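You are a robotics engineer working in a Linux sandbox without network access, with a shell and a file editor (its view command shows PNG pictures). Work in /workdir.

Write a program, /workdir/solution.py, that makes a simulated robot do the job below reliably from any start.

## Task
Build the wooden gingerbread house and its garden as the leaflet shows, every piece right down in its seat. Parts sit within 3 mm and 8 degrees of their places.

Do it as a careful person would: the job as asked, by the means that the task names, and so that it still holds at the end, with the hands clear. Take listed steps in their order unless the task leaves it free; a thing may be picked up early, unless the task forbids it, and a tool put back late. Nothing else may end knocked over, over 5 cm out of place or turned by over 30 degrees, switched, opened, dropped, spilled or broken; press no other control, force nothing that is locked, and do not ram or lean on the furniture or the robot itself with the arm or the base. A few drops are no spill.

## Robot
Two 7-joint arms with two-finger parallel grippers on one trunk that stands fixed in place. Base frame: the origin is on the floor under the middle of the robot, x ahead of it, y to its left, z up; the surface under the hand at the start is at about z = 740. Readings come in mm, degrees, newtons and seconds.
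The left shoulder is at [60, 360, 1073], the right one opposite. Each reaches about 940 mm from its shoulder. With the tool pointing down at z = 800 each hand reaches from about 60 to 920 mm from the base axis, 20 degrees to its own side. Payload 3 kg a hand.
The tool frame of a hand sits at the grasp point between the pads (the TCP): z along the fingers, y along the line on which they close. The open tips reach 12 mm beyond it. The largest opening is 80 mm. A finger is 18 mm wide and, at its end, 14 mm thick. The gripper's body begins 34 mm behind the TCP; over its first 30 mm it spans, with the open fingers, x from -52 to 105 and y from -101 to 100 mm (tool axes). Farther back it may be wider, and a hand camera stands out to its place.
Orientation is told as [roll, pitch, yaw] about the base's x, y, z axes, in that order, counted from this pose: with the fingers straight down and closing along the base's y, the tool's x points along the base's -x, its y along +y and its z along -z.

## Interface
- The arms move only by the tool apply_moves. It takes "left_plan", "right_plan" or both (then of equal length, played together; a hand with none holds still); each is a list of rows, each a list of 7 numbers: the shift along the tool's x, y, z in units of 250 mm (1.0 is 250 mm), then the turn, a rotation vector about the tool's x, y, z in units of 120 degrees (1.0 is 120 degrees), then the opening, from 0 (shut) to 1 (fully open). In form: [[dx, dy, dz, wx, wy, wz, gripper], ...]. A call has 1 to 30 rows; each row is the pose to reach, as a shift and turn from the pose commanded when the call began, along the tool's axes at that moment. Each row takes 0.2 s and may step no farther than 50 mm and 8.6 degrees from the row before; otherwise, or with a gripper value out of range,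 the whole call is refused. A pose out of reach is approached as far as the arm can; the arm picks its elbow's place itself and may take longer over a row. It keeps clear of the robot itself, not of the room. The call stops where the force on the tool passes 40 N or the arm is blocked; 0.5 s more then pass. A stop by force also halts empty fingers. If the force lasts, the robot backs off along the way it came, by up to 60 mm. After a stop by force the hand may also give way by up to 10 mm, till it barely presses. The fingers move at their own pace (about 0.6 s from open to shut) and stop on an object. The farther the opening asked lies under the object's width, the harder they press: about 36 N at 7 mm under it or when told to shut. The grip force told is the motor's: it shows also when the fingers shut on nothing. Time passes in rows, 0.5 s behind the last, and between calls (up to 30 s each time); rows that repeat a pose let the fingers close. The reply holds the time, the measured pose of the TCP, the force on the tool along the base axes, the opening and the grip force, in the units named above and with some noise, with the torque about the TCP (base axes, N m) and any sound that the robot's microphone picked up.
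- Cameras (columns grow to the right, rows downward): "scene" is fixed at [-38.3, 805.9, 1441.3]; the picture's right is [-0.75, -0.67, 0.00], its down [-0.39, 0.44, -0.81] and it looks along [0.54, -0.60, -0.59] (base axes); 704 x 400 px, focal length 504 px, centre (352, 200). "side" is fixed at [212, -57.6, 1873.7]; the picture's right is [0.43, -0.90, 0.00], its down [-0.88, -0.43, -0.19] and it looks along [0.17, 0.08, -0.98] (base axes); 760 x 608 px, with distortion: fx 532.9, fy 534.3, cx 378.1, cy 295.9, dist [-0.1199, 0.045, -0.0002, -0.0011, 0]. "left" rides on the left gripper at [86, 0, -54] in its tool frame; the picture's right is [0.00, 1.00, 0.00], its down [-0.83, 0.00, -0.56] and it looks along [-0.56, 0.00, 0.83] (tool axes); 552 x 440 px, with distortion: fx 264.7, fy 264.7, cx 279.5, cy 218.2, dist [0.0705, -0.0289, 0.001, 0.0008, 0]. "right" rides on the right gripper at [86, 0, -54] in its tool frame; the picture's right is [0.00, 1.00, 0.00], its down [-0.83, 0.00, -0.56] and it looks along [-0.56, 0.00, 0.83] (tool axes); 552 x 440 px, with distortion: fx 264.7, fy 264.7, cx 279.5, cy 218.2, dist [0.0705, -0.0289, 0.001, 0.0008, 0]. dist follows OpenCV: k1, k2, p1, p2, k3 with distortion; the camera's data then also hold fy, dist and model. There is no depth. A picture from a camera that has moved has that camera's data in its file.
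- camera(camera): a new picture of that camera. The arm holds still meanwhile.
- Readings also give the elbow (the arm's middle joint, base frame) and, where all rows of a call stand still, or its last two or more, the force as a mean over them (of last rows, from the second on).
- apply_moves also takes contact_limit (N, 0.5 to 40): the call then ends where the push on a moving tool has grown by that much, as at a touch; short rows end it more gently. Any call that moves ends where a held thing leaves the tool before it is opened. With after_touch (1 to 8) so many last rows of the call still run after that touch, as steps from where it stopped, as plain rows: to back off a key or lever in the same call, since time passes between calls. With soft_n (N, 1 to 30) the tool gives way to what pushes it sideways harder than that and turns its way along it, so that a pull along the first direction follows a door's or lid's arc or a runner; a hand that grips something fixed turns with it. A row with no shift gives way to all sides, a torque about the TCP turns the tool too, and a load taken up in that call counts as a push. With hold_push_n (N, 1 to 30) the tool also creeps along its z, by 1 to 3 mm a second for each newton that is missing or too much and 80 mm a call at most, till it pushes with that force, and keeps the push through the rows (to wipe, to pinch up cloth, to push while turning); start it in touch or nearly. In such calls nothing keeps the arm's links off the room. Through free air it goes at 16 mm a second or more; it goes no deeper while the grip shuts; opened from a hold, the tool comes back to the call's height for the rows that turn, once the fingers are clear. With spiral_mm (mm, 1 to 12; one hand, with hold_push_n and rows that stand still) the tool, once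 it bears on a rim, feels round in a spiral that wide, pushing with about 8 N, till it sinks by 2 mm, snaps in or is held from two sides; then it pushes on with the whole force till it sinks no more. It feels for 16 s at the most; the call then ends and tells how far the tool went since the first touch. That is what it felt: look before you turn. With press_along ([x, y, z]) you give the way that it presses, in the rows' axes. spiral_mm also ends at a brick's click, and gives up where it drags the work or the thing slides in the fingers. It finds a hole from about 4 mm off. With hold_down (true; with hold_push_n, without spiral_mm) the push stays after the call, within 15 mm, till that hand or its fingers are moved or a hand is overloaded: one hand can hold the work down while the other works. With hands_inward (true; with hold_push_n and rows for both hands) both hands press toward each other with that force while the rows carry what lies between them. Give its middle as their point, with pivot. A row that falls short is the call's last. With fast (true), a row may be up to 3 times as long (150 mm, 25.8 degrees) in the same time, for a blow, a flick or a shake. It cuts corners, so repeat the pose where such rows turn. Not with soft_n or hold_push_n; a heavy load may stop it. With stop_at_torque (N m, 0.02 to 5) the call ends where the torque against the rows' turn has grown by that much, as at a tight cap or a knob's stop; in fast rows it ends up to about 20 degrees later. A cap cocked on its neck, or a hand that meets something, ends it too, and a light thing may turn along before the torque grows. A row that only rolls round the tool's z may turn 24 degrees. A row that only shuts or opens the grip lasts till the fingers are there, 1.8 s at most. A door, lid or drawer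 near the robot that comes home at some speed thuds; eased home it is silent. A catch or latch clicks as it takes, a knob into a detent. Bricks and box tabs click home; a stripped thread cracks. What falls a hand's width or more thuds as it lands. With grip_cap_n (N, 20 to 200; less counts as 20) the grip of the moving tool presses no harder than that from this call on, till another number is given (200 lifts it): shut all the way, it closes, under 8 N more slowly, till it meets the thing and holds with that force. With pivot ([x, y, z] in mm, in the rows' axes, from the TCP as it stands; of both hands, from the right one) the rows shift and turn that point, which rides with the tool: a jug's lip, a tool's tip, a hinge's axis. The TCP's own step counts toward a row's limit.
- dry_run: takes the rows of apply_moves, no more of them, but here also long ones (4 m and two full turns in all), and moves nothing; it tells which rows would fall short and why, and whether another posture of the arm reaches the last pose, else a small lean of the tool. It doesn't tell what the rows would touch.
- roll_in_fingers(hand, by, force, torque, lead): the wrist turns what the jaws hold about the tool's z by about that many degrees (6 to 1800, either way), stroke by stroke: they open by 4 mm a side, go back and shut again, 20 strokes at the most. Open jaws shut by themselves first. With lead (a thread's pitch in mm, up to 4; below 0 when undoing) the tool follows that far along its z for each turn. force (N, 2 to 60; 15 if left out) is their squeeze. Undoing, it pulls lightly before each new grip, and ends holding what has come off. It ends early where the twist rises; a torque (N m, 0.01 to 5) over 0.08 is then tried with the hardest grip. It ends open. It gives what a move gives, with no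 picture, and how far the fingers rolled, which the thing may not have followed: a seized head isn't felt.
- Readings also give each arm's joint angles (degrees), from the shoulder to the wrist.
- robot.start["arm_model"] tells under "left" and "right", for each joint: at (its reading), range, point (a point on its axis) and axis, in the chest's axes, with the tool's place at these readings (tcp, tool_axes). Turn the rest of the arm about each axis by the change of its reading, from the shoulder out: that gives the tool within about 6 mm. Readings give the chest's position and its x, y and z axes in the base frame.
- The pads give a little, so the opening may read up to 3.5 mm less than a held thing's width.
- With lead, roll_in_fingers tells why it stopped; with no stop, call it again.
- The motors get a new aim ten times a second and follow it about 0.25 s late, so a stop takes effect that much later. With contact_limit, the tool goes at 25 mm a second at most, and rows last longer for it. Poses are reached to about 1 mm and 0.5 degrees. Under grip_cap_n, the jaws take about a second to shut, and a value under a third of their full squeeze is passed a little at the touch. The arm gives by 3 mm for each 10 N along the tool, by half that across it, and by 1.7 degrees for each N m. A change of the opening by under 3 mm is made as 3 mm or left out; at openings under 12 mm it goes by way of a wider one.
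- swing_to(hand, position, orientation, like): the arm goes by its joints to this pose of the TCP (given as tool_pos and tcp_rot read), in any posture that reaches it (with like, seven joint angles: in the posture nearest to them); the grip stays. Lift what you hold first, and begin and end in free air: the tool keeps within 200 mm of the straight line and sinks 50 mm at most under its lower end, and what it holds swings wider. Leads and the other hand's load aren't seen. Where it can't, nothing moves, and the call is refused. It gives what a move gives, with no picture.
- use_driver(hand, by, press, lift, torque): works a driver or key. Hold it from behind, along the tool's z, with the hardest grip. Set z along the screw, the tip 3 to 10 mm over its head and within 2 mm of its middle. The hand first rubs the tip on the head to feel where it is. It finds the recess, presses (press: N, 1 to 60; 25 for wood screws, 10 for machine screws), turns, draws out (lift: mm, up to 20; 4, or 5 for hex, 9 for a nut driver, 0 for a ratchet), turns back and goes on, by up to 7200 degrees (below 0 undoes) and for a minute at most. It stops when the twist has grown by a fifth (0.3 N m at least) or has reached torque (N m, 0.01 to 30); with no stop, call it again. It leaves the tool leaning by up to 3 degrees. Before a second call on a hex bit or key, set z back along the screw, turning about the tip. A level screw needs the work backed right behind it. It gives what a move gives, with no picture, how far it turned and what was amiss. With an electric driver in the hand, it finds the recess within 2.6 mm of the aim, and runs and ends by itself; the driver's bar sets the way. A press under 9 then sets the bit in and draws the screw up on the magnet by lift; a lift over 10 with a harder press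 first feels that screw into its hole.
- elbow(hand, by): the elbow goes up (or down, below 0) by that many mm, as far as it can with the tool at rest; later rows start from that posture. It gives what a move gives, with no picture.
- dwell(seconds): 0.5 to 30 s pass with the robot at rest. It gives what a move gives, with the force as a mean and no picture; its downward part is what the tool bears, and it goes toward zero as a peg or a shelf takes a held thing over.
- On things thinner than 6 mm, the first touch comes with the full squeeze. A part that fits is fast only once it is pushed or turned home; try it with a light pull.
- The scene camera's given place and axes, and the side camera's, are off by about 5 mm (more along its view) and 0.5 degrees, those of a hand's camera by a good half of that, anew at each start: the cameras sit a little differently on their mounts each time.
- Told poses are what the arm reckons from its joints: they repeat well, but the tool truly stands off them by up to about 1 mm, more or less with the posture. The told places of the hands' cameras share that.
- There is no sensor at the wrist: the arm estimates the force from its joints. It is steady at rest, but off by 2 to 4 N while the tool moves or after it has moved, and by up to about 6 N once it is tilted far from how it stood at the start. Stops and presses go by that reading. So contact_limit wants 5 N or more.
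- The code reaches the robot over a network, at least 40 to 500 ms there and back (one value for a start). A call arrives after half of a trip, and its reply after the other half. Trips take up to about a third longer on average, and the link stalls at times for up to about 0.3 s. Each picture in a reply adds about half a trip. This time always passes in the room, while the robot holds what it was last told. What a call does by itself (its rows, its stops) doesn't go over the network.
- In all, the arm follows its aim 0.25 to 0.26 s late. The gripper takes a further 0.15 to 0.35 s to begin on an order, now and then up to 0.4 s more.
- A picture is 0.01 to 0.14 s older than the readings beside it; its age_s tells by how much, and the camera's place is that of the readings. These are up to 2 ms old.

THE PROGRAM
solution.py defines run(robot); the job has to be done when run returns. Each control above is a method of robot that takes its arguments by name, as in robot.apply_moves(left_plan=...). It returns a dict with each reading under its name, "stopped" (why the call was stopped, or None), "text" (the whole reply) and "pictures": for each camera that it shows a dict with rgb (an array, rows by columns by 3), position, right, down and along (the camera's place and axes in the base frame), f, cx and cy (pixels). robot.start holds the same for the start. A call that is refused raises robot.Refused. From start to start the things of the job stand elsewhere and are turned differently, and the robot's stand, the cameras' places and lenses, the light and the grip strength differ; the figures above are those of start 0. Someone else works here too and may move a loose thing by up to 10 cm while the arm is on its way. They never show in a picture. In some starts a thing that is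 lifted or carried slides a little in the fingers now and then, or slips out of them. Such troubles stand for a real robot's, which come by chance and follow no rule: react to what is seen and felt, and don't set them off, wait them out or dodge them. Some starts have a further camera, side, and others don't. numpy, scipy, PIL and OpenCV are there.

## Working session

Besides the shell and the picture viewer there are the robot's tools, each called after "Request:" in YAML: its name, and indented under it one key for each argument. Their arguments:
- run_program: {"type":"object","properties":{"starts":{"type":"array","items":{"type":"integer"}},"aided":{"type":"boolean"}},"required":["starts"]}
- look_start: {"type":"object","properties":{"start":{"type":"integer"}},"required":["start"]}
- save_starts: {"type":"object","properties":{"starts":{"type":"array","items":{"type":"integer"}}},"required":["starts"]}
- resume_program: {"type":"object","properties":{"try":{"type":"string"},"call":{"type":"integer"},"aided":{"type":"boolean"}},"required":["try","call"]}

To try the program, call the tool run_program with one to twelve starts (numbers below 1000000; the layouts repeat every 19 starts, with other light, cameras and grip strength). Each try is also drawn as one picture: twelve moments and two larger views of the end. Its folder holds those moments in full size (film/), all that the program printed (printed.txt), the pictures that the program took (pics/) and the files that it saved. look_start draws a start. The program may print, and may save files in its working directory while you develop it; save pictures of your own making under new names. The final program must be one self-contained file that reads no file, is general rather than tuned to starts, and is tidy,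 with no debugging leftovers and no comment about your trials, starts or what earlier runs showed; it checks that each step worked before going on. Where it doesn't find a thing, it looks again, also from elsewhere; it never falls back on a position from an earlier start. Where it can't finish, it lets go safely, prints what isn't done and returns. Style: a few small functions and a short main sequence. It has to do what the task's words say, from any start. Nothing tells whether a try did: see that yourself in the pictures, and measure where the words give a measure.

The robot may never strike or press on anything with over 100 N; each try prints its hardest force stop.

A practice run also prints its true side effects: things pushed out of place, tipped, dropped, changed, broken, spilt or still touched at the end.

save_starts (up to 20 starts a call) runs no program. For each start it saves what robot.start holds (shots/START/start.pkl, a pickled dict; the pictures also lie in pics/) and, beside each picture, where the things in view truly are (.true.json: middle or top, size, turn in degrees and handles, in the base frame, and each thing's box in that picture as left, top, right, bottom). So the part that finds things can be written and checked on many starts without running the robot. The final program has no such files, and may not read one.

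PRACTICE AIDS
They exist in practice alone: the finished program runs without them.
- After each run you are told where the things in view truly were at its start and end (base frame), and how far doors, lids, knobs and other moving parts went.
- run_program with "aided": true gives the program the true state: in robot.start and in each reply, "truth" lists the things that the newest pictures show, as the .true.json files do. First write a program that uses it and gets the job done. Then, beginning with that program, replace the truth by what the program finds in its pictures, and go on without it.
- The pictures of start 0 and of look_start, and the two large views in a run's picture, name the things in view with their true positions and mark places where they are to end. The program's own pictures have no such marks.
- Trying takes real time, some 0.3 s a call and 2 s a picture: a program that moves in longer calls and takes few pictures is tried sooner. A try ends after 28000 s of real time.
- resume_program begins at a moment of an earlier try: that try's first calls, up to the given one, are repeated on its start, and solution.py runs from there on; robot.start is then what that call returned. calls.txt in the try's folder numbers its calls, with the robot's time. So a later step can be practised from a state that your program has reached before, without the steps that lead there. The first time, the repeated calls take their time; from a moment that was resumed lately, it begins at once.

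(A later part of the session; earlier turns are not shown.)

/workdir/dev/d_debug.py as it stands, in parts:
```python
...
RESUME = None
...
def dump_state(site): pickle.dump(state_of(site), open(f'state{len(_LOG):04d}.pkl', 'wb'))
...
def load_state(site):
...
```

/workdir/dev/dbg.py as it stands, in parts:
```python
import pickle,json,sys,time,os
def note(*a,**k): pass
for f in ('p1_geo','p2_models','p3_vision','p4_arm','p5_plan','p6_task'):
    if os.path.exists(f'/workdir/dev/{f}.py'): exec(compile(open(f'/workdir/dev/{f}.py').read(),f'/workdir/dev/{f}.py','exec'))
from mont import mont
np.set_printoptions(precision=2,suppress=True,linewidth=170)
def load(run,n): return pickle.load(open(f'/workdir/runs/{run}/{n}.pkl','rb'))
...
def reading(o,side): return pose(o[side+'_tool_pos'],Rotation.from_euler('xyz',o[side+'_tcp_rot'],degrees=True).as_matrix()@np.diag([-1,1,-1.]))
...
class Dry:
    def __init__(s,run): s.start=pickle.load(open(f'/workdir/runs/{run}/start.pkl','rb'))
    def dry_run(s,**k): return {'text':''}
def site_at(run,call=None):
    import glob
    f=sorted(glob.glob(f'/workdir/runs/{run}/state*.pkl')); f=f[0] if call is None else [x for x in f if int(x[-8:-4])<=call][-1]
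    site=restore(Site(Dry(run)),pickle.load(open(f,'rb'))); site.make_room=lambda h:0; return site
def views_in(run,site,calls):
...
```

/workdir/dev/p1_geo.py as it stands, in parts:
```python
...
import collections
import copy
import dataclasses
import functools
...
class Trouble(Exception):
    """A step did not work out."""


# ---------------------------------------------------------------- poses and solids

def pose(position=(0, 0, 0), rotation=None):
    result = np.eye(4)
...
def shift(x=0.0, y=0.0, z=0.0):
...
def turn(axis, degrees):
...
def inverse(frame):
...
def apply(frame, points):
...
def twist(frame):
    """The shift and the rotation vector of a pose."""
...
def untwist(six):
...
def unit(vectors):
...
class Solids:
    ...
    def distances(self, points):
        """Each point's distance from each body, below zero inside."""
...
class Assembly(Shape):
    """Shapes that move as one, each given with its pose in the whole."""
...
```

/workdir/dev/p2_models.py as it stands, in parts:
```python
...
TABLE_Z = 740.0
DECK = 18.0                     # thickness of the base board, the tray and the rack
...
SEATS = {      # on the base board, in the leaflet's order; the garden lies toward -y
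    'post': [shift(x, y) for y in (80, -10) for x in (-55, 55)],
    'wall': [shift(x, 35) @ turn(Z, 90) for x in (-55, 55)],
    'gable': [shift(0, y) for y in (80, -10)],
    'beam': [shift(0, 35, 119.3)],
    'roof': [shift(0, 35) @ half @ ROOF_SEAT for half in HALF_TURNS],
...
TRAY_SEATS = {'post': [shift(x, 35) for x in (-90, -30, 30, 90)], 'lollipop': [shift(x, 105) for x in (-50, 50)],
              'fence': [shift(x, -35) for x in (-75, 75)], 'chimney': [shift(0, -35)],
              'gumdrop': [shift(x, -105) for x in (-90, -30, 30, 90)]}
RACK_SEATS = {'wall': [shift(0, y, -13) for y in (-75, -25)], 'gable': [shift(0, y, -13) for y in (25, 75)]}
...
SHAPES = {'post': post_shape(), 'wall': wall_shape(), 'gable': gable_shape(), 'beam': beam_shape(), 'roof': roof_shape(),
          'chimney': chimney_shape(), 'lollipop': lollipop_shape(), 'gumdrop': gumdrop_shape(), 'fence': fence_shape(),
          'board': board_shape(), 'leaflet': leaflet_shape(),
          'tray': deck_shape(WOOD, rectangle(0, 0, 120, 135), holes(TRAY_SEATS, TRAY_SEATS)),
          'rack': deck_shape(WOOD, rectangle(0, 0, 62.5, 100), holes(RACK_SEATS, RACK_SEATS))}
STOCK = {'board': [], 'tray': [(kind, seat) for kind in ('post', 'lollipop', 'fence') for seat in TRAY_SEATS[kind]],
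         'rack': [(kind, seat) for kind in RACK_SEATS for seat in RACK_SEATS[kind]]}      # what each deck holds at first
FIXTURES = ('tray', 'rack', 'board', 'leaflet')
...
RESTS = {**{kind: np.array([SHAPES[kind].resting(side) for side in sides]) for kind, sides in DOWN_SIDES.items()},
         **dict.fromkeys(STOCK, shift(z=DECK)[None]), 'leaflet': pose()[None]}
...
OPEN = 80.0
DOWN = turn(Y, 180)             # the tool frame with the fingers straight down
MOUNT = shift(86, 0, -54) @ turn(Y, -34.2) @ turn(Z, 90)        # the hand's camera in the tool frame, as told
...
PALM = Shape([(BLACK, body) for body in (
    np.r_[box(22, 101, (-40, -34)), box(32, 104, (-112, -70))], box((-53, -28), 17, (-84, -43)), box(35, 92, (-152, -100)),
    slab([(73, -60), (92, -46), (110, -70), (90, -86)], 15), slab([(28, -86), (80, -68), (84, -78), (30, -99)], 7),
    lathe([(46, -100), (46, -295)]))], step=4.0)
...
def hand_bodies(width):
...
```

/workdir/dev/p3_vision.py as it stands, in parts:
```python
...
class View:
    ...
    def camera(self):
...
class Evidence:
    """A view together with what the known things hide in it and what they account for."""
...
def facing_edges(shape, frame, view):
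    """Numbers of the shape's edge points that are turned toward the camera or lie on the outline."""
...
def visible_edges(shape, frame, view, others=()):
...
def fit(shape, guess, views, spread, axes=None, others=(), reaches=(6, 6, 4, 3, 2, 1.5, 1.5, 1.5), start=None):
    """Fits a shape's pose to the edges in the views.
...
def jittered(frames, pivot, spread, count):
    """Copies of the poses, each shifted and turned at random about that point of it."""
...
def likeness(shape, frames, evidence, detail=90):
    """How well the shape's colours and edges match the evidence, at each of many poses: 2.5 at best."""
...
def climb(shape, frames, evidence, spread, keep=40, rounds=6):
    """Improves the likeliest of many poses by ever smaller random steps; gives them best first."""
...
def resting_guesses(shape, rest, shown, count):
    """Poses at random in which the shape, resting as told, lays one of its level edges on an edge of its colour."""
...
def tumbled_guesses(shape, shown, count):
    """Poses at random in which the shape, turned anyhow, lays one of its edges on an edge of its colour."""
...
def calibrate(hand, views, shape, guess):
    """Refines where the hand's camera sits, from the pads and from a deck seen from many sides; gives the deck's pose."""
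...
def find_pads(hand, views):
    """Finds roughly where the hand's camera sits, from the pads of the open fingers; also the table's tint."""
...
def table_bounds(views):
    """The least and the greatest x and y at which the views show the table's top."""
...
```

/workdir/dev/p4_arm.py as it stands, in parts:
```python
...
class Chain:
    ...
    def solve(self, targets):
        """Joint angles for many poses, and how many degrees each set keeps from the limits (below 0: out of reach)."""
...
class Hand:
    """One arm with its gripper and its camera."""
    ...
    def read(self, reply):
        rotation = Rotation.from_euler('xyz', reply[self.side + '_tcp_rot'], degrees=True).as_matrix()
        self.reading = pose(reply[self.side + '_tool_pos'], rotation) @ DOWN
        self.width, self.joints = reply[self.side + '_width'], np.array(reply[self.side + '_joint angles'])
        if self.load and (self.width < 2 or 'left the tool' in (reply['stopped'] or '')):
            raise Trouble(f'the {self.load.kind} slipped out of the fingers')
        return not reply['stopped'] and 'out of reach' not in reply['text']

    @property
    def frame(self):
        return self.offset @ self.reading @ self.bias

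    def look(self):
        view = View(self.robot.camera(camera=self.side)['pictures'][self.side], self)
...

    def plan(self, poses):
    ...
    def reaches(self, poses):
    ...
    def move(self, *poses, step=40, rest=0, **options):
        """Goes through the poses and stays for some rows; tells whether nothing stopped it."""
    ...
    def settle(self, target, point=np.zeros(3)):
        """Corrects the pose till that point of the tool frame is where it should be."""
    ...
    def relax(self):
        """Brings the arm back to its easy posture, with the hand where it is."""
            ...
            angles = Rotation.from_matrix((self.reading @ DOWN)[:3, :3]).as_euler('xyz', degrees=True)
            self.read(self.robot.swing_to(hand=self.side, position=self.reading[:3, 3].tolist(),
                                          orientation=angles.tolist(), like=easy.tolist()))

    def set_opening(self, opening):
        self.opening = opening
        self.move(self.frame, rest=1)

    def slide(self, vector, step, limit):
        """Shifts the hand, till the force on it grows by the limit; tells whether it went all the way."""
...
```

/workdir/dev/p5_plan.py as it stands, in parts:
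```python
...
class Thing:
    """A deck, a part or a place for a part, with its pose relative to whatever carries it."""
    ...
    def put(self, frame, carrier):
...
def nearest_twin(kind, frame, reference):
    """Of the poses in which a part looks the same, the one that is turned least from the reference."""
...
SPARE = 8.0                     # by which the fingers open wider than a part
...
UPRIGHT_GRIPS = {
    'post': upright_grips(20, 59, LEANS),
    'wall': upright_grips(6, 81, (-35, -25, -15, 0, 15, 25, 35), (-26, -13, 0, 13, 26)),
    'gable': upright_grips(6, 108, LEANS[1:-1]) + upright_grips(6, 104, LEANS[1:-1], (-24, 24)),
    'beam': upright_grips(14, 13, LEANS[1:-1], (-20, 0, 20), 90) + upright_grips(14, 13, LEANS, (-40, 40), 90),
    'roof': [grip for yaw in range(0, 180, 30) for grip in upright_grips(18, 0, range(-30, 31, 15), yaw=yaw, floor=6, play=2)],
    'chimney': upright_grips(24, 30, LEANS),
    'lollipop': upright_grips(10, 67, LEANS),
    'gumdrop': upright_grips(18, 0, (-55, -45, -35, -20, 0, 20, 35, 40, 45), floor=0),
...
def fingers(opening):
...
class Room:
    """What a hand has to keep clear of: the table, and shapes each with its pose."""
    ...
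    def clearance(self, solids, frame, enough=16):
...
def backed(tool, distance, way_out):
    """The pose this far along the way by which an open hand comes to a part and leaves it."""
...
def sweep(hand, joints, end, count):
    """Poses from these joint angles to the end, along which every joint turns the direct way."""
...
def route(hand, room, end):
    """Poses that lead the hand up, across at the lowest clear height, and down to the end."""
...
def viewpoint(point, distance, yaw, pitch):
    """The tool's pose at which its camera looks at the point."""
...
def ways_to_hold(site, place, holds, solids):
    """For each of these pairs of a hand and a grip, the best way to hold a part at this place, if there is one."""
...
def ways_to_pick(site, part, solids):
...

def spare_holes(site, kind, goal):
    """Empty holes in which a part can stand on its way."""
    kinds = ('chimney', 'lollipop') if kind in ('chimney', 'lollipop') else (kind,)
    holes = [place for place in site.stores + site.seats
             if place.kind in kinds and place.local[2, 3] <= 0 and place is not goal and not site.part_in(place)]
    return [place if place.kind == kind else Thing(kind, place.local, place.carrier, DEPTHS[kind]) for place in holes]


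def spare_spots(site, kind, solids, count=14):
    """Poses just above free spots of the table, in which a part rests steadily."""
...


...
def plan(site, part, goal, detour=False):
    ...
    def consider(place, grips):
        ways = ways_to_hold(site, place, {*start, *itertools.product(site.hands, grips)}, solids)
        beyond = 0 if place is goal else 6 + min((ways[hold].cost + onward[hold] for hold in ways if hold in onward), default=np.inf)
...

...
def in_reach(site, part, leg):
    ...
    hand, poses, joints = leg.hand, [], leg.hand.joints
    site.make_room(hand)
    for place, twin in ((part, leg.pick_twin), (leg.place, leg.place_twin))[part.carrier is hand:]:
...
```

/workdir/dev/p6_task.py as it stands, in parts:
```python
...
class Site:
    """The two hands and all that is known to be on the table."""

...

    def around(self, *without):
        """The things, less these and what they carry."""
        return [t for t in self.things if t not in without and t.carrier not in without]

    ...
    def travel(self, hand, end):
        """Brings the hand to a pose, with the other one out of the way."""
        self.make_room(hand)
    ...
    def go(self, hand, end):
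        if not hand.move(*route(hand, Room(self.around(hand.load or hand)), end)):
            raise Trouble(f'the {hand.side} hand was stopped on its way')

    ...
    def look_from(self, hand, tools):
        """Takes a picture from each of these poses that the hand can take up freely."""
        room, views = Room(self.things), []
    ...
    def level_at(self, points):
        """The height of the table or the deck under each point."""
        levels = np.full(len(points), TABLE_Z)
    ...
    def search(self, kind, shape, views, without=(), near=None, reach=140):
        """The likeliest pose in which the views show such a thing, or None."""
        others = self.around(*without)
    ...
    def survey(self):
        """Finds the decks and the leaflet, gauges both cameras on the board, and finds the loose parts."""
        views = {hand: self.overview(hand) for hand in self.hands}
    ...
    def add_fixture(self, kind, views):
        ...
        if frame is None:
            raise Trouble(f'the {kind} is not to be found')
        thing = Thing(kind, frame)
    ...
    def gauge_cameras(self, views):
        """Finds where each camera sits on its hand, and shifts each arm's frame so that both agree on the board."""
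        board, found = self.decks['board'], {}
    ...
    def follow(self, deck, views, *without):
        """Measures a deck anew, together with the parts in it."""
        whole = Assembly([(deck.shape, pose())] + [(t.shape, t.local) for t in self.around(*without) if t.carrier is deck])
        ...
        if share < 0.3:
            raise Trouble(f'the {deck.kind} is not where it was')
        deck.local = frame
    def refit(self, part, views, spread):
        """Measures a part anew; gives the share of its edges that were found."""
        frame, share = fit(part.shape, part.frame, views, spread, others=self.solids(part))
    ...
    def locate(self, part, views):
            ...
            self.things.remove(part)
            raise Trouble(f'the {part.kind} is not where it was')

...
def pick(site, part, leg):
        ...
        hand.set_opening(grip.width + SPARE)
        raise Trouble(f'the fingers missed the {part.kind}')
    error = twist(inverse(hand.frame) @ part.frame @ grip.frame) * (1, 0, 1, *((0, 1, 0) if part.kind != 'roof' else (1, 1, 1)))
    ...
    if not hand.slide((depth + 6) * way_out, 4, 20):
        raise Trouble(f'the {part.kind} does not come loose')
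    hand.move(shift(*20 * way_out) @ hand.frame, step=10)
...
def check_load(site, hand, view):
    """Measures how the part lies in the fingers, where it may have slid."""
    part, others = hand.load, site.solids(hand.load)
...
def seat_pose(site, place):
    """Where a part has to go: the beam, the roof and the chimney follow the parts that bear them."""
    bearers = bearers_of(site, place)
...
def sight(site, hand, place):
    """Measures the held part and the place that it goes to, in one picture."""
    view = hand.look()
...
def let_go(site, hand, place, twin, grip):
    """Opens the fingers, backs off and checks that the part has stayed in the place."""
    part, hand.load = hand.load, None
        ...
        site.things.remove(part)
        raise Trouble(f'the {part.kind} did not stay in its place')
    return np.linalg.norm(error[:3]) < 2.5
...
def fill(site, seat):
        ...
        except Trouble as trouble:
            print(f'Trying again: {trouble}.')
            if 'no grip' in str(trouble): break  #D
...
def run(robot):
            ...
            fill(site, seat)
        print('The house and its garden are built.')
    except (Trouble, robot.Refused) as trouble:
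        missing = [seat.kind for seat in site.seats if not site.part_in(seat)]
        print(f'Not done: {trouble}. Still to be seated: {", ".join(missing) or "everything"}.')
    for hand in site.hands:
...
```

```bash
cd /workdir/dev; python - <<'E'
s=open('p5_plan.py').read()
a=s.index('def spare_holes'); b=s.index('def spare_spots')
s=s[:a]+'''def spare_holes(site, kind, goal):
    """Empty holes in which a part can stand on its way."""
    kinds = ('chimney', 'lollipop') if kind in ('chimney', 'lollipop') else (kind,)
    holes = [place for place in site.stores + [seat for seat in site.seats if seat.kind == 'lollipop' != kind]
             if place.kind in kinds and place is not goal and site.is_empty(place)]
    return [place if place.kind == kind else Thing(kind, place.local, place.carrier, DEPTHS[kind]) for place in holes]


'''+s[b:]
s=s.replace("ways_to_hold(site, place, {*start, *itertools.product(site.hands, grips)}, solids)","ways_to_hold(site, place, dict.fromkeys([*start, *itertools.product(site.hands, grips)]), solids)")
open('p5_plan.py','w').write(s)
s=open('p4_arm.py').read()
s=s.replace('''            self.read(self.robot.swing_to(hand=self.side, position=self.reading[:3, 3].tolist(),
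                                          orientation=angles.tolist(), like=easy.tolist()))
''','''            with contextlib.suppress(self.robot.Refused):
                self.read(self.robot.swing_to(hand=self.side, position=self.reading[:3, 3].tolist(),
                                              orientation=angles.tolist(), like=easy.tolist()))
''')
s=s.replace("        self.opening = opening\n","        self.opening = min(opening, OPEN)\n")
s=s.replace('''    def look(self):''','''    @property
    def bodies(self):
        return [(shape, self.frame @ frame) for shape, frame in hand_bodies(self.width)]

    def look(self):''')
s=s.replace('''            raise Trouble(f'the {self.load.kind} slipped out of the fingers')''','''            raise Slip(f'the {self.load.kind} slipped out of the fingers')''')
open('p4_arm.py','w').write(s)
s=open('p1_geo.py').read()
s=s.replace("import copy\n","import contextlib\nimport copy\n")
s=s.replace('''    """A step did not work out."""
''','''    """A step did not work out."""


class Slip(Trouble):
    """A held part is no longer in the fingers."""
''')
open('p1_geo.py','w').write(s)
E
cat > p6_site.py <<'E'
# ---------------------------------------------------------------- keeping track of the table

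SURVEY = [(510, 60, 0, 22), (660, 130, -20, 25), (630, 420, 0, 30), (430, 280, 0, 30), (500, 520, 0, 22)]   # x, y, yaw, pitch
AROUND = [(300, -80, 30), (260, -130, 25), (280, -40, 5), (280, 60, 30), (250, 30, 40), (250, 0, 10)]   # distance, yaw, pitch
DEPTHS = {'post': 12, 'wall': 70, 'gable': 70, 'beam': 8, 'roof': 9.5, 'chimney': 11, 'lollipop': 12, 'gumdrop': 12, 'fence': 12}
LEVEL = [3, 3, 0.5, 0.1, 0.1, 3]        # how far a thing that rests on a level top may be off: shifts and turns
SEATED = [0.6, 0.6, 0.6, 0.7, 0.7, 2]   # the same for a part in its place,
RAISED = [0.5, 0.5, 2.5, 1, 1, 2]       # for one that may not be right down,
LEANING = [1.5, 1.5, 1.5, 2, 2, 2]      # for one that leans on something,
FREE = [4, 4, 4, 8, 8, 8]               # and for one that has only just been found


class Site:
    """The two hands and all that is known to be on the table."""

    def __init__(self, robot):
        self.hands = [Hand(robot, side) for side in ('left', 'right')]
        self.things, self.decks, self.bounds = [], {}, None
        self.seats, self.stores = [], []        # the places on the board, and those on the tray and the rack
        self.lost, self.failures = [], []       # parts to be looked for, and poses of the tool that did not work

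    def around(self, *without):
        """The things, less these and what they carry."""
        return [t for t in self.things if t not in without and t.carrier not in without]

    def solids(self, *without):
        return [(t.shape, t.frame) for t in self.around(*without)]

    def part_in(self, place):
        return next((t for t in self.things if t.place is place), None)

    def is_empty(self, place):
        return all(np.linalg.norm((t.frame - place.frame)[:3, 3]) > 5 for t in self.things if t.kind in SEATS)

    def other(self, hand):
        return self.hands[hand is self.hands[0]]

    def by_nearness(self, point):
        return sorted(self.hands, key=lambda hand: -hand.sign * point[1])

    def level_at(self, points):
        """The height of the table or the deck under each point."""
        levels = np.full(len(points), TABLE_Z)
        for deck in self.decks.values():
            levels[over(deck, points)] = TABLE_Z + DECK
        return levels

    # ------------------------------------------------------------ getting about

    def go(self, hand, end):
        if not hand.move(*route(hand, Room(self.solids(hand) + self.other(hand).bodies), end)):
            self.failures.append(end)
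            raise Trouble(f'the {hand.side} hand was stopped on its way')

    def park(self, hand):
        end = shift(400, 540 * hand.sign, 1080) @ DOWN
        if np.linalg.norm(hand.frame[:3, 3] - end[:3, 3]) > 20:
            self.go(hand, end)
            hand.relax()

    def travel(self, hand, end):
        """Brings the hand to a pose, with the other one out of the way."""
        self.park(self.other(hand))
        self.go(hand, end)

    def look_from(self, hand, tools):
        """Takes a picture from each of these poses that the hand can take up freely."""
        room, views = Room(self.solids()), []
        for tool, margin in zip(tools, hand.chain.solve(np.array(tools))[1]):
            if margin > 5 and min(room.clearance(solids, tool, 40) for solids in (PALM, fingers(OPEN))) >= 30:
                hand.opening = OPEN
                self.travel(hand, tool)
                views.append(hand.look())
        return views

    def overview(self, hand, offset=(0, 0)):
        return self.look_from(hand, [viewpoint((x + offset[0], y * hand.sign + offset[1], TABLE_Z), 400, yaw * hand.sign, pitch)
                                     for x, y, yaw, pitch in SURVEY])

    def circle_views(self, hand, point, scale=1.0):
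        return self.look_from(hand, [viewpoint(point, scale * distance, yaw * hand.sign, pitch) for distance, yaw, pitch in AROUND])

    # ------------------------------------------------------------ finding things

    def search(self, kind, shape, views, without=(), near=None, reach=140, tumbled=False, hints=()):
        """The likeliest pose in which the views show such a thing, or None."""
        others, count = self.solids(*without), int(2500 / len(views) ** 0.5)
        evidence = [Evidence(view, others) for view in views]

        def possible(frames, level=None):
            middles = frames[:, :3, :3] @ shape.middle + frames[:, :3, 3]
            keep = ((middles[:, :2] > self.bounds[0] - 30) & (middles[:, :2] < self.bounds[1] + 30)).all(1)
            keep &= kind in FIXTURES or level is None or self.level_at(middles) == level
            keep &= near is None or np.linalg.norm((middles - near)[:, :2], axis=1) < reach
            return list(frames[keep & (kind != 'leaflet' or frames[:, 0, 1] > 0.8)])

        starts = []
        frames = [frame for level in (TABLE_Z, TABLE_Z + DECK)[:1 if kind in FIXTURES else 2] for rest in RESTS[kind]
                  for shown in evidence for frame in possible(resting_guesses(shape, shift(z=level) @ rest, shown, count), level)]
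        if frames:
            frames = climb(shape, np.array(frames), evidence, [2 + shape.radius / 12] * 2 + [0, 0, 0, 5])
            starts += [(frame, LEVEL) for frame in [*frames[:6], *([frames[0] @ turn(Z, 180)] if kind in STOCK else [])]]
        if tumbled:
            frames = [frame for shown in evidence for frame in possible(tumbled_guesses(shape, shown, 8 * count))]
            frames = climb(shape, np.array(frames), evidence, [3 + shape.radius / 15] * 3 + [9] * 3, 70, 14) if frames else []
            starts += [(frame, FREE) for frame in [*frames[:6], *hints]]
            starts += [(place.frame, RAISED) for place in self.stores + self.seats if place.kind == kind and self.is_empty(place)]
        fits = [(*fit(shape, frame, views, spread, others=others), spread) for frame, spread in starts]
        fits = [(frame, share * (0.93 if spread is FREE else 1)) for frame, share, spread in fits
                if spread is RAISED or kind in FIXTURES or self.could_lie(shape, frame, without)]
        if not fits:
            return None
        scores = likeness(shape, np.array([frame for frame, _ in fits]), evidence) * [share for _, share in fits]
        note('search', kind, [(apply(fits[k][0], shape.middle).round(), round(fits[k][0][2, 2], 2), round(fits[k][1], 2), round(scores[k], 2)) for k in np.argsort(-scores)[:4]], views=views, show=[(shape, fits[scores.argmax()][0])], others=others)  #D
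        return fits[scores.argmax()][0] if scores.max() > 0.3 else None

    def could_lie(self, shape, frame, without):
        """Tells whether a part at this pose touches something without being far inside it."""
        room = Room(self.solids(*without))
        sunk = any(place.shape is shape and np.linalg.norm((place.frame - frame)[:3, 3]) < 16 for place in self.stores + self.seats)
        return sunk or -4 < room.clearance(shape, frame) < 5

    def discover(self, kind, views, **options):
        """Adds a part that the views show and that is not known yet."""
        frame = self.search(kind, SHAPES[kind], views, **options)
        if frame is not None:
            self.things.append(Thing(kind, frame))
            self.lodge(self.things[-1])
        return frame is not None

    def lodge(self, part):
        """Notes the place that a part is right down in, if there is one."""
        part.place = None
        for place in self.stores + self.seats:
            if place.kind == part.kind and not self.part_in(place) and is_down(part.kind, part.frame, place.frame):
                part.place = place
        part.put(part.frame, part.place and part.place.carrier)

    def rounds(self, near):
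        """Sets of views from round a point, and then from all over the table."""
        views = []
        for hand in self.by_nearness(near):
            views = views + self.circle_views(hand, near * (1, 1, 0) + (TABLE_Z + DECK) * Z)
            yield views
        for offset in ((0, 0), (90, 60), (-70, -60)):
            yield sum((self.overview(hand, offset) for hand in self.hands), [])

    def find(self, kind, near):
        """Looks for a part till it is found, and makes sure of it from close by."""
        for views in filter(None, self.rounds(near)):
            self.verify(views)
            frame = self.search(kind, SHAPES[kind], views, tumbled=True)
            if frame is not None:
                point = apply(frame, SHAPES[kind].middle)
                close = self.circle_views(self.by_nearness(point)[0], point, 0.6 + SHAPES[kind].radius / 300)
                if self.discover(kind, close if len(close) > 2 else close + views, near=point, reach=60, tumbled=True, hints=[frame]):
                    return True
        return False

    def lose(self, part):
        part.put(part.frame, None)
        self.things.remove(part)
        self.lost.append(part)

    def take_stock(self):
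        while self.lost and not any(hand.load for hand in self.hands):
            self.find(self.lost[0].kind, self.lost[0].middle)
            self.lost.pop(0)

    # ------------------------------------------------------------ the first look round

    def survey(self):
        """Finds the decks and the leaflet, gauges both cameras on the board, and finds the loose parts."""
        views = {hand: self.overview(hand) for hand in self.hands}
        for hand in self.hands:
            find_pads(hand, views[hand])
        self.bounds = table_bounds(sum(views.values(), []))
        for kind in FIXTURES:
            self.add_fixture(kind, sum(views.values(), []))
        self.gauge_cameras(views)
        seen = sum(views.values(), [])
        for deck in self.decks.values():
            self.follow(deck, seen)
        for kind in ('roof', 'beam', 'chimney', 'gumdrop'):
            self.lost += [Thing(kind, self.decks['board'].frame) for _ in SEATS[kind] if not self.discover(kind, seen)]

    def add_fixture(self, kind, views):
        shape = Assembly([(SHAPES[name], seat) for name, seat in [(kind, pose()), *STOCK.get(kind, [])]])
        frame = self.search(kind, shape, views)
        if frame is None:
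            frame = self.search(kind, shape, sum((self.overview(hand, (-60, 0)) for hand in self.hands), []))
        if frame is None:
            raise Trouble(f'the {kind} is not to be found')
        thing = Thing(kind, frame)
        self.things.append(thing)
        if kind not in STOCK:
            return
        self.decks[kind] = thing
        for name, seats in {'board': SEATS, 'tray': TRAY_SEATS, 'rack': RACK_SEATS}[kind].items():
            for seat in seats:
                place = Thing(name, seat, thing, 13 if kind == 'rack' else DEPTHS[name])
                (self.seats if kind == 'board' else self.stores).append(place)
                if any(seat is stocked for _, stocked in STOCK[kind]):
                    self.things.append(Thing(name, seat, thing))
                    self.things[-1].place = place

    def gauge_cameras(self, views):
        """Finds where each camera sits on its hand, and shifts each arm's frame so that both agree on the board."""
        board, found = self.decks['board'], {}
        for hand in self.hands[::-1]:
            views[hand] += self.circle_views(hand, board.middle)
            found[hand] = calibrate(hand, views[hand], board.shape, board.local)
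            board.local = rested(board.shape, found[hand], TABLE_Z)
        for hand in self.hands:
            hand.offset = shift(*(board.frame - found[hand])[:3, 3])
            for view in views[hand]:
                view.tool = hand.offset @ view.tool
            note('mount', hand.side, twist(hand.mount @ inverse(MOUNT)), hand.offset[:3, 3], hand.tint)  #D

    # ------------------------------------------------------------ measuring known things

    def follow(self, deck, views, *without):
        """Measures a deck anew, together with the parts in it."""
        whole = Assembly([(deck.shape, pose())] + [(t.shape, t.local) for t in self.around(*without) if t.carrier is deck])
        others = self.solids(deck)
        frame, share = fit(whole, rested(deck.shape, deck.frame, TABLE_Z), views, LEVEL, others=others)
        note('follow', deck.kind, twist(inverse(deck.frame) @ frame), share, views=views, show=[(whole, frame)], others=others)  #D
        if share < 0.4:
            found = self.search(deck.kind, whole, views, [deck], deck.middle)
            frame, share = max([(frame, share)] + ([] if found is None else [fit(whole, found, views, LEVEL, others=others)]),
                               key=lambda result: result[1])
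        if share < 0.3:
            raise Trouble(f'the {deck.kind} is not where it was')
        deck.local = frame

    def refit(self, part, views, spread, guess=None):
        """Measures a part anew; gives the share of its edges that were found."""
        others = self.solids(part) + (part.carrier.bodies if part.carrier in self.hands else [])
        frame, share = fit(part.shape, part.frame if guess is None else guess, views, spread, others=others)
        note('refit', part.kind, twist(inverse(part.frame) @ frame), share, views=views, show=[(part.shape, frame)], others=others)  #D
        if share > 0.3:
            part.put(frame, part.carrier)
        return share

    def refit_loose(self, part, views):
        rest = rested(part.shape, part.frame, self.level_at(part.middle[None])[0])
        resting = np.abs(apply(rest, part.shape.corners) - apply(part.frame, part.shape.corners)).max() < 2.5
        return self.refit(part, views, LEVEL, rest) if resting else self.refit(part, views, LEANING)

    def locate(self, part, views):
        """Measures a part before it is gripped; notes it as lost if it is gone."""
        if part.carrier in self.hands:
            self.refit(part, views, LEANING)
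            return
        if part.place:
            self.follow(part.carrier, views)
        share = self.refit(part, views, SEATED, nearest_twin(part.kind, seat_pose(self, part.place), part.frame)) if part.place \
            else self.refit_loose(part, views)
        if share < 0.5 and not part.place:
            frame = self.search(part.kind, part.shape, views, [part], part.middle, hints=[part.frame])
            if frame is not None and fit(part.shape, frame, views, LEVEL, others=self.solids(part))[1] > share + 0.1:
                part.local = nearest_twin(part.kind, frame, part.frame)
                share = self.refit_loose(part, views)
        if share < 0.35:
            self.lose(part)
            raise Trouble(f'the {part.kind} is not where it was')

    def verify(self, views):
        """Checks that the parts which these views show well are still where they were."""
        for part in [t for t in self.things if t.kind in SEATS and (t.place or t).depth < 20]:
            others = self.solids(part)
            showing = [view for view in views if np.linalg.norm(view.camera[:3, 3] - part.middle) < 380
                       and len(visible_edges(part.shape, part.frame, view, others)) > 0.4 * len(facing_edges(part.shape, part.frame, view))]
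            if len(showing) > 1:
                share = self.refit(part, showing, RAISED) if part.place else self.refit_loose(part, showing)
                if share < 0.3:
                    self.lose(part)
                elif part.place and not is_down(part.kind, part.frame, seat_pose(self, part.place)):
                    self.lodge(part)


def over(deck, points):
    """Tells which points lie over a deck."""
    return deck.shape.distances(apply(inverse(deck.frame), points) * (1, 1, 0) - 0.5 * Z)[:, 0] < 0


def rested(shape, frame, level):
    """The pose nearest to this one in which the shape rests on a top at that level."""
    rest = shape.resting(-frame[2, :3])
    rotation = frame[:3, :3] @ rest[:3, :3].T
    rest = turn(Z, np.degrees(np.arctan2(rotation[1, 0] - rotation[0, 1], rotation[0, 0] + rotation[1, 1]))) @ rest
    return shift(*(apply(frame, shape.middle) - apply(rest, shape.middle))[:2], level) @ rest


def is_down(kind, frame, seat):
    error = twist(inverse(nearest_twin(kind, seat, frame)) @ frame)
    return np.linalg.norm(error[:3]) < 2.4 and np.linalg.norm(error[3:]) < 7


def bearers_of(site, place):
    kind = {'beam': 'gable', 'roof': 'gable', 'chimney': 'beam'}.get(place.kind) if place in site.seats else None
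    return [part for part in site.things if part.kind == kind and part.place in site.seats]


def seat_pose(site, place):
    """Where a part has to go: the beam, the roof and the chimney follow the parts that bear them."""
    bearers = bearers_of(site, place)
    if not bearers:
        return place.frame
    offsets = [apply(part.frame, np.array([0, 0, 120.0 * (part.kind == 'gable')]))
               - apply(part.place.frame, np.array([0, 0, 120.0 * (part.kind == 'gable')])) for part in bearers]
    middle = shift(*np.mean(offsets, axis=0)[:2])
    if len(bearers) == 1:
        return middle @ place.frame
    line = bearers[0].place.middle - bearers[1].place.middle
    yaw = np.degrees(np.cross(line, offsets[0] - offsets[1])[2] / (line @ line))
    centre = (bearers[0].place.middle + bearers[1].place.middle) / 2
    return middle @ shift(*centre) @ turn(Z, yaw) @ shift(*-centre) @ place.frame


E
rm p6_task.py
cat > p7_task.py <<'E'
# ---------------------------------------------------------------- moving one part

def come_to(hand, tool, way_out, wide):
    """Brings the open fingers gently round a part; tells whether they got there."""
    hand.move(backed(tool, 25, way_out), backed(tool, 14, way_out), step=6, contact_limit=12)
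    for aside in (0, 0.7, -0.7, 1.4, -1.4) if wide else (0,):
        aim = tool @ shift(y=aside)
        if wide:
            hand.settle(backed(aim, 9, way_out))
        if hand.move(backed(aim, 4, way_out), step=3 if wide else 6, contact_limit=10) and hand.move(aim, step=2, contact_limit=10):
            hand.settle(aim)
        if np.linalg.norm((hand.frame - aim)[:3, 3]) < 1.6:
            return True
        hand.move(backed(aim, 9, way_out), step=4)
    return False


def take(site, hand, part, grip, way_out):
    """Looks at a part from two distances and grips it; tells False if it had moved, so that the plan no longer fits."""
    planned, views = part.frame, []
    for distance in (80, 36):
        hand.move(backed(part.frame @ grip.frame, distance, way_out), step=20)
        views.append(hand.look())
        site.locate(part, views)
        if np.abs(twist(inverse(planned) @ part.frame)).max() > 6:
            return False
    tool = part.frame @ grip.frame
    if come_to(hand, tool, way_out, grip.width + SPARE > OPEN):
        hand.set_opening(0)
        note('gripped', part.kind, hand.width, twist(inverse(tool) @ hand.frame))  #D
        if hand.width > 2.5 and abs(hand.width + 1 - grip.width) < 2.5 + 2 * grip.play:
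            error = twist(inverse(hand.frame) @ tool) * (1, 0, 1, *((0, 1, 0) if grip.play < 1 else (1, 1, 1)))
            part.put(hand.frame @ untwist(error) @ inverse(grip.frame), hand)
            part.place, hand.load, hand.grip = None, part, grip
            return True
        hand.set_opening(grip.width + SPARE)
    site.failures.append(tool)
    hand.move(backed(tool, 25, way_out), backed(tool, 80, way_out), step=10)
    raise Trouble(f'the fingers missed the {part.kind}')


def pick(site, part, leg):
    """Grips the part and lifts it clear; tells whether it is held as planned."""
    hand, way_out, depth = leg.hand, part.way_out, part.place.depth if part.place else 0
    part.put(part.frame @ leg.pick_twin, part.carrier)
    hand.opening = min(leg.grip.width + SPARE, OPEN)
    site.travel(hand, backed(part.frame @ leg.grip.frame, 80, way_out))
    if not take(site, hand, part, leg.grip, way_out):
        return False
    if not hand.slide((depth + 6) * way_out, 4, 20):
        raise Trouble(f'the {part.kind} does not come loose')
    hand.move(shift(*20 * way_out) @ hand.frame, step=10)
    if leg.grip not in UPRIGHT_GRIPS[part.kind]:
        check_load(site, hand, hand.look())
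    return as_planned(leg)


def as_planned(leg):
    error = twist(leg.hand.load.local @ leg.grip.frame)
    return np.linalg.norm(error[:3]) < 3 and np.linalg.norm(error[3:]) < 5


def check_load(site, hand, view):
    """Measures how the part lies in the fingers, where it may have slid."""
    part, others, play = hand.load, site.solids(hand.load), hand.grip.play
    frame, share = fit(part.shape, part.frame, [view], [0.4, 0.15, 0.4, play, max(play, 0.4), play], view.tool, others, (2, 2, 1.5, 1.5))
    loose = [5, 0.15, 5, play, 7 + 2 * play, play]
    starts = view.tool @ jittered((inverse(view.tool) @ part.frame)[None], apply(inverse(part.local), np.zeros(3)), loose, 1000)
    starts = climb(part.shape, starts, [Evidence(view)], [0.5] * 6, 8, 3)
    slid, slid_share = max((fit(part.shape, part.frame, [view], loose, view.tool, others, (3, 2, 2, 1.5, 1.5), start)
                            for start in [frame, *starts[:3]]), key=lambda result: result[1])
    note('load', part.kind, twist(inverse(view.tool) @ frame @ inverse(part.local)), share, twist(inverse(view.tool) @ slid @ inverse(part.local)), slid_share, views=[view], show=[(part.shape, slid if slid_share > share + 0.12 else frame)], others=others)  #D
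    part.put(slid if slid_share > share + 0.12 else frame, hand)


def hand_over(site, leg):
    """Holds the part out, and takes it with the other hand."""
    giver, part, (taker, grip) = leg.hand, leg.hand.load, leg.taker
    site.travel(giver, leg.place.frame @ leg.grip.frame)
    check_load(site, giver, giver.look())
    tool, held = part.frame @ grip.frame, giver.grip
    if not as_planned(leg) or not taker.reaches([*sweep(taker, taker.joints, tool @ shift(z=-130), 8)[1:], tool]):
        return
    taker.opening = min(grip.width + SPARE, OPEN)
    site.go(taker, tool @ shift(z=-130))
    if take(site, taker, part, grip, -tool[:3, 2]):
        giver.load = None
        giver.set_opening(held.width + SPARE)
        giver.move(giver.frame @ shift(z=-40), step=6, contact_limit=15)
        giver.move(giver.frame @ shift(z=-60), step=20)
        check_load(site, taker, taker.look())


def sight(site, hand, place):
    """Measures the held part and the place that it goes to, in one picture."""
    view = hand.look()
    check_load(site, hand, view)
    if place.carrier:
        site.follow(place.carrier, [view])
    for bearer in bearers_of(site, place):
        site.refit(bearer, [view], SEATED)


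def insert(site, leg):
    """Lowers the held part into the place till it is right down; tells False if it has slid, so that the plan no longer fits."""
    hand, part, place, axis = leg.hand, leg.hand.load, leg.place, leg.place.way_out

    def aim(height, aside=(0, 0, 0)):
        return shift(*(height * axis + aside)) @ seat_pose(site, place) @ leg.place_twin @ inverse(part.local)

    def height():
        return (part.frame - seat_pose(site, place))[:3, 3] @ axis

    site.travel(hand, aim(place.depth + 55))
    sight(site, hand, place)
    for along, across in ((0, 0), (0, 0), (1, 0), (-1, 0), (0, 1), (0, -1), (2.2, 0), (-2.2, 0)):
        if not as_planned(leg):
            return False
        hand.move(aim(place.depth + 12), step=15)
        sight(site, hand, place)
        sideways = unit(np.cross(hand.frame[:3, 1], axis))
        aside = along * sideways + across * np.cross(axis, sideways)
        hand.move(aim(place.depth + 3, aside), step=5)
        hand.settle(aim(place.depth + 3, aside), part.local[:3, 3])
        note('poised', part.kind, twist(inverse(seat_pose(site, place) @ leg.place_twin) @ part.frame))  #D
        free = hand.slide(-9 * axis, 1.5, 9) and height() < place.depth - 4.5
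        if free and height() > 8:
            free = hand.slide((4 - height()) * axis, 5, 14)
        if free:
            hand.slide((-4 - height()) * axis, 1.5, 8)
        note('pushed', part.kind, free, twist(inverse(seat_pose(site, place) @ leg.place_twin) @ part.frame))  #D
        if height() < 1.8:
            return True
        hand.slide((place.depth + 4 - height()) * axis, 5, 25)
    site.failures += [aim(0)] * 2
    hand.move(aim(place.depth + 30), step=15)
    raise Trouble(f'the {part.kind} does not go in')


def let_go(site, leg):
    """Opens the fingers, backs off and checks that the part has stayed in the place."""
    hand, part, place = leg.hand, leg.hand.load, leg.place
    hand.load, part.place = None, place if place.depth else None
    part.put(seat_pose(site, place) @ leg.place_twin, place.carrier)
    hand.set_opening(hand.grip.width + SPARE)
    tool = hand.frame
    hand.move(backed(tool, 15, place.way_out), step=5, contact_limit=15)
    hand.move(backed(tool, 25, place.way_out), backed(tool, 60, place.way_out), step=20)
    view = hand.look()
    if not place.depth:
        site.locate(part, [view])
        return
    site.follow(place.carrier, [view], part)
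    share = site.refit(part, [view], RAISED)
    note('left', part.kind, share, twist(inverse(seat_pose(site, place) @ leg.place_twin) @ part.frame))  #D
    if share < 0.3 or not is_down(part.kind, part.frame, seat_pose(site, place)):
        site.lose(part)
        raise Trouble(f'the {part.kind} did not stay in its place')


def advance(site, part, goal, detour=False):
    """Takes a part one leg toward its goal; tells False if there is no way."""
    dump_state(site)  #D
    leg = plan(site, part, goal, detour)
    if leg: note('LEG', part.kind, leg.hand.side, round(leg.cost, 1), leg.grip.width, twist(leg.grip.frame @ DOWN), 'goal' if leg.place is goal else 'hand' if leg.taker else 'hole' if leg.place.depth else 'spot')  #D
    if leg and (leg.hand.load or pick(site, part, leg)):
        if leg.taker:
            hand_over(site, leg)
        elif insert(site, leg):
            let_go(site, leg)
    return leg is not None


# ---------------------------------------------------------------- the job

def recover(site, trouble):
    """After trouble, lifts the hands and notes what they have lost."""
    print(f'Trying again: {trouble}.')
    note('TROUBLE', trouble)  #D
    for hand in site.hands:
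        if hand.load and (isinstance(trouble, Slip) or hand.width < 2):
            part, hand.load = hand.load, None
            site.lose(part)
        if hand.frame[2, 3] < 960:
            with contextlib.suppress(Slip):
                hand.slide((0, 0, 50), 10, 20)


def candidates(site, kind):
    """The parts that may go into the next seat: the one in hand, else first those that lie about on the decks."""
    parts = [t for t in site.things if t.kind == kind and t.place not in site.seats]
    held = [hand.load for hand in site.hands if hand.load]
    return held or sorted(parts, key=lambda t: (not over(site.decks['board'], t.middle[None])[0], t.frame[2, 2] > 0.95))


def make_way(site, part):
    """Moves aside a neighbour that keeps the hand from a part; tells whether there was one."""
    movable = [t for t in site.around(part) if t.kind in SEATS and t.place not in site.seats]
    for other in sorted(movable, key=lambda t: np.linalg.norm(t.middle - part.middle))[:3]:
        if np.linalg.norm(other.middle - part.middle) < 150:
            seat = next(seat for seat in site.seats[::-1] if seat.kind == other.kind)
            if advance(site, other, seat, detour=True):
                return True
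    return False


def work_on(site, seat):
    """Does the next thing that brings a part into this seat."""
    parts = candidates(site, seat.kind)
    if parts and parts[0].kind != seat.kind:
        advance(site, parts[0], next(s for s in site.seats[::-1] if s.kind == parts[0].kind), detour=True)
    elif not parts:
        site.find(seat.kind, seat.middle)
    elif not any(advance(site, part, seat) for part in parts) and not make_way(site, parts[0]):
        raise Trouble(f'no grip brings the {seat.kind} to its seat')


def clear_ahead(site):
    """Stands the small parts in the tray which the hand could hardly get at once the house is up."""
    house = [(seat.shape, seat.frame) for seat in site.seats if seat.kind not in ('gumdrop', 'fence')]
    for part in [t for t in site.things if t.kind in ('chimney', 'gumdrop')]:
        staying = [(t.shape, t.frame) for t in site.around(part) if t.kind not in ('post', 'wall', 'gable', 'beam', 'roof', 'gumdrop')]
        later, now = (min([way.cost for way in ways_to_pick(site, part, solids).values()], default=99)
                      for solids in (staying + house, staying))
        note('ahead', part.kind, part.middle, later, now)  #D
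        for _ in range(4 * (later > now + 5)):
            try:
                if part in site.things and not part.place:
                    any(advance(site, part, store) for store in site.stores if store.kind == part.kind and site.is_empty(store))
            except Trouble as trouble:
                recover(site, trouble)


def empty_seats(site):
    return [seat for seat in site.seats if not site.part_in(seat)]


def inspect(site):
    """Looks the house and the garden over from all sides."""
    board = site.decks['board']
    views = sum((site.circle_views(hand, board.middle + 50 * Z, 1.1) for hand in site.hands), [])
    site.follow(board, views)
    site.verify(views)


def build(site):
    """Fills the seats in their order, and again any that is found empty later."""
    tries = collections.Counter()
    while site.lost or empty_seats(site):
        try:
            site.take_stock()
            for seat in empty_seats(site)[:1]:
                tries[seat] += 1
                if tries[seat] > 16:
                    return
                work_on(site, seat)
            if not empty_seats(site):
                inspect(site)
        except Trouble as trouble:
            recover(site, trouble)
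            if 'no grip' in str(trouble) and tries[seat] > 2: return  #D
            tries[None] += 1
            if tries[None] > 60:
                return


def finish(site):
    """Sets down what a hand still holds, and takes both hands away."""
    for hand in site.hands:
        with contextlib.suppress(Trouble):
            if hand.load:
                advance(site, hand.load, next(s for s in site.seats if s.kind == hand.load.kind), detour=True)
        with contextlib.suppress(Trouble):
            if hand.load:
                hand.slide((0, 0, TABLE_Z - hand.frame[2, 3]), 5, 8)
                hand.load = None
                hand.set_opening(hand.width + SPARE)
                hand.slide((0, 0, 60), 10, 20)
        with contextlib.suppress(Trouble):
            site.park(hand)


def run(robot):
    site = Site(robot)
    try:
        if load_state(site): site.survey = site.take_stock  #D
        site.survey()
        site.take_stock()
        if not RESUME:  #D
            pass  #D
        clear_ahead(site)
        build(site)
    except (Trouble, robot.Refused) as trouble:
        print(f'Stopped: {trouble}.')
    missing = [seat.kind for seat in empty_seats(site)] if site.seats else ['everything']
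    print(f'Not done. Still to be seated: {", ".join(missing)}.' if missing else 'The house and its garden are built.')
    finish(site)
E
sed -i 's/site.make_room(hand)/site.park(site.other(hand))/' p5_plan.py
python - <<'E'
s=open('/workdir/dev/p7_task.py').read()
s=s.replace("""        if not RESUME:  #D
            pass  #D
""","")
open('/workdir/dev/p7_task.py','w').write(s)
s=open('/workdir/dev/dbg.py').read()
s=s.replace("'p6_task'","'p6_site','p7_task'").replace("site.make_room=lambda h:0","site.park=lambda h:0").replace("def note(*a,**k): pass","def note(*a,**k):\n    if VERBOSE: print(*a)\nVERBOSE=False\ndef dump_state(s): pass")
s=s.replace("    def dry_run(s,**k): return {'text':''}\ndef site_at","    def dry_run(s,**k): return {'text':''}\n    Refused=KeyError\ndef site_at")
open('/workdir/dev/dbg.py','w').write(s)
E
cat t12.py; cat t6.py | head -30
```

```text
from t7 import *
cal=pickle.load(open('cal2.pkl','rb'))
def views_of(i):
    hs,vs=survey_views(i)
    for s,p,o in load(f'006_start{i}','survey'): vs[s].append(View(p,hs[s]))
    for sd in hs:
        hs[sd].mount=cal[i,sd][0]
        for v in vs[sd]: v.tool=shift(*-cal[i,sd][1])@v.tool
    return vs['left']+vs['right']
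if __name__=='__main__':
  L={5:(786,182,-95),8:(851,-4,-91),0:(834,76,-86),16:(764,-100,-91)}
  for i in L:
    vs=views_of(i); B,Tr,Rk=true_decks(i); out=[]
    for w,a in((215,60),(210,60),(212.5,60),(210,57),(210,63),(215,63),(215,57)):
        s=Shape([(WHITE, apply(turn(X, a), box(w, (0, 297), (-1, 0))))], step=6.0)
        g=shift(*L[i][:2],740)@turn(Z,L[i][2])@shift(y=-74); f,sh=fit(s,g,vs,[5,5,1,2,.1,3],reaches=(10,8,6,4,3,2,1.5,1.5)); out.append((w,a,round(float(sh),2),round(a+np.degrees(np.arcsin(f[2,1])),1)))
    print(i,out)
    if i==5:
        v=[v for v in vs if v.hand is vs[-1].hand][1]; print(apply(inverse(f),v.meet(np.array([[288.,364]]),742)))
    out=[]
    for hx,hy in((62,100),(61,100),(60,100),(60,101),(62,102),(60,98),(63,100)):
        s=Assembly([(deck_shape(WOOD,rectangle(0,0,hx,hy),[]),pose())]+[(SHAPES[k],x) for k,x in STOCK['rack']])
        f,_=fit(s,Rk,vs,[2,2,.3,.1,.1,2]); d=deck_shape(WOOD,rectangle(0,0,hx,hy),[]); out.append((hx,hy,round(float(fit(d,f,vs,[.1]*6,others=[(s,f)])[1]),2)))
    print(out,[twist(inverse(f@x)@fit(SHAPES[k],f@x,vs,[2,2,2,1,1,1],others=[(SHAPES[a],f@b) for a,b in STOCK['rack'] if b is not x]+[(d,f)])[0]).round(1).tolist() for k,x in STOCK['rack']])
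    f,sh=fit(SHAPES['tray'],Tr,vs,[2,2,.3,.1,.1,2],others=[(SHAPES[a],Tr@b) for a,b in STOCK['tray']])
    print(round(sh,2),[twist(inverse(f@x)@fit(SHAPES[k],f@x,vs,[2,2,2,.3,.3,3],others=[(SHAPES[a],f@b) for a,b in STOCK['tray'] if b is not x]+[(SHAPES['tray'],f)])[0])[[0,1,2,5]].round(1).tolist() for k,x in STOCK['tray']])
from dbg import *
def stocked(k): return Assembly([(SHAPES[a],s) for a,s in [(k,pose())]+STOCK.get(k,[])])
for i in map(int,sys.argv[1:]):
    hs,vs=survey_views(i); B,Tr,Rk=true_decks(i); tt=truth(i); t=time.time()
    for sd in hs: find_pads(hs[sd],vs[sd])
    views=vs['left']+vs['right']; known=[]; tb=table_bounds(views); line=f'{i} {tb.round().tolist()}'
    for kind in ['tray','rack','board','leaflet']+['roof']*2+['beam','chimney']+['gumdrop']*4:
        shape=stocked(kind)
        clear=[v.clear(known) for v in views]
        g=np.concatenate([guesses(shape,shift(z=TABLE_Z)@r,v,c,600) for v,c in zip(views,clear) for r in RESTS[kind]])
        g=g[((g[:,:2,3]>tb[0]-20)&(g[:,:2,3]<tb[1]+20)).all(1)]
        if kind=='leaflet': g=g[g[:,0,1]>.8]
        r=shape.radius
        F,S=climb(shape,g,views,clear,[r/12+2,r/12+2,0,0,0,5])
        F=list(F[:5])+([F[0]@turn(Z,180)] if kind in STOCK else [])
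        res=[fit(shape,f,views,[3,3,.5,.2,.2,3],others=known) for f in F]
        S=likeness(shape,np.array([r[0] for r in res]),views,clear)
        (f,sh),s=max(zip(res,S),key=lambda r:r[0][1]*r[1])
        line+=f" | {kind[:3]} {apply(f,shape.middle).round().astype(int)[:2]} y{np.degrees(np.arctan2(f[1,0],f[0,0])):.0f}{' LIE' if f[2,2]<.9 else ''} {s:.2f} {sh:.2f}"
        known+=[(shape,f)]
        if kind=='board':
            for sd in hs: calibrate(hs[sd],vs[sd],known)
            known=[(s_,fit(s_,f_,views,[3,3,.5,.2,.2,3])[0]) for s_,f_ in known]
    print(line,round(time.time()-t)); print('  T',[(t['name'][-5:],t['centre'][:2],t['yaw'],t['tilt']) for t in [tt[0]]+tt[9:10]+tt[12:13]])
    ims=[overlay(v,known,sc=1,crop=False,others=known) for v in views]; mont(ims[:3]+ims[5:8],f'../pics/s{i}.png',3)
```

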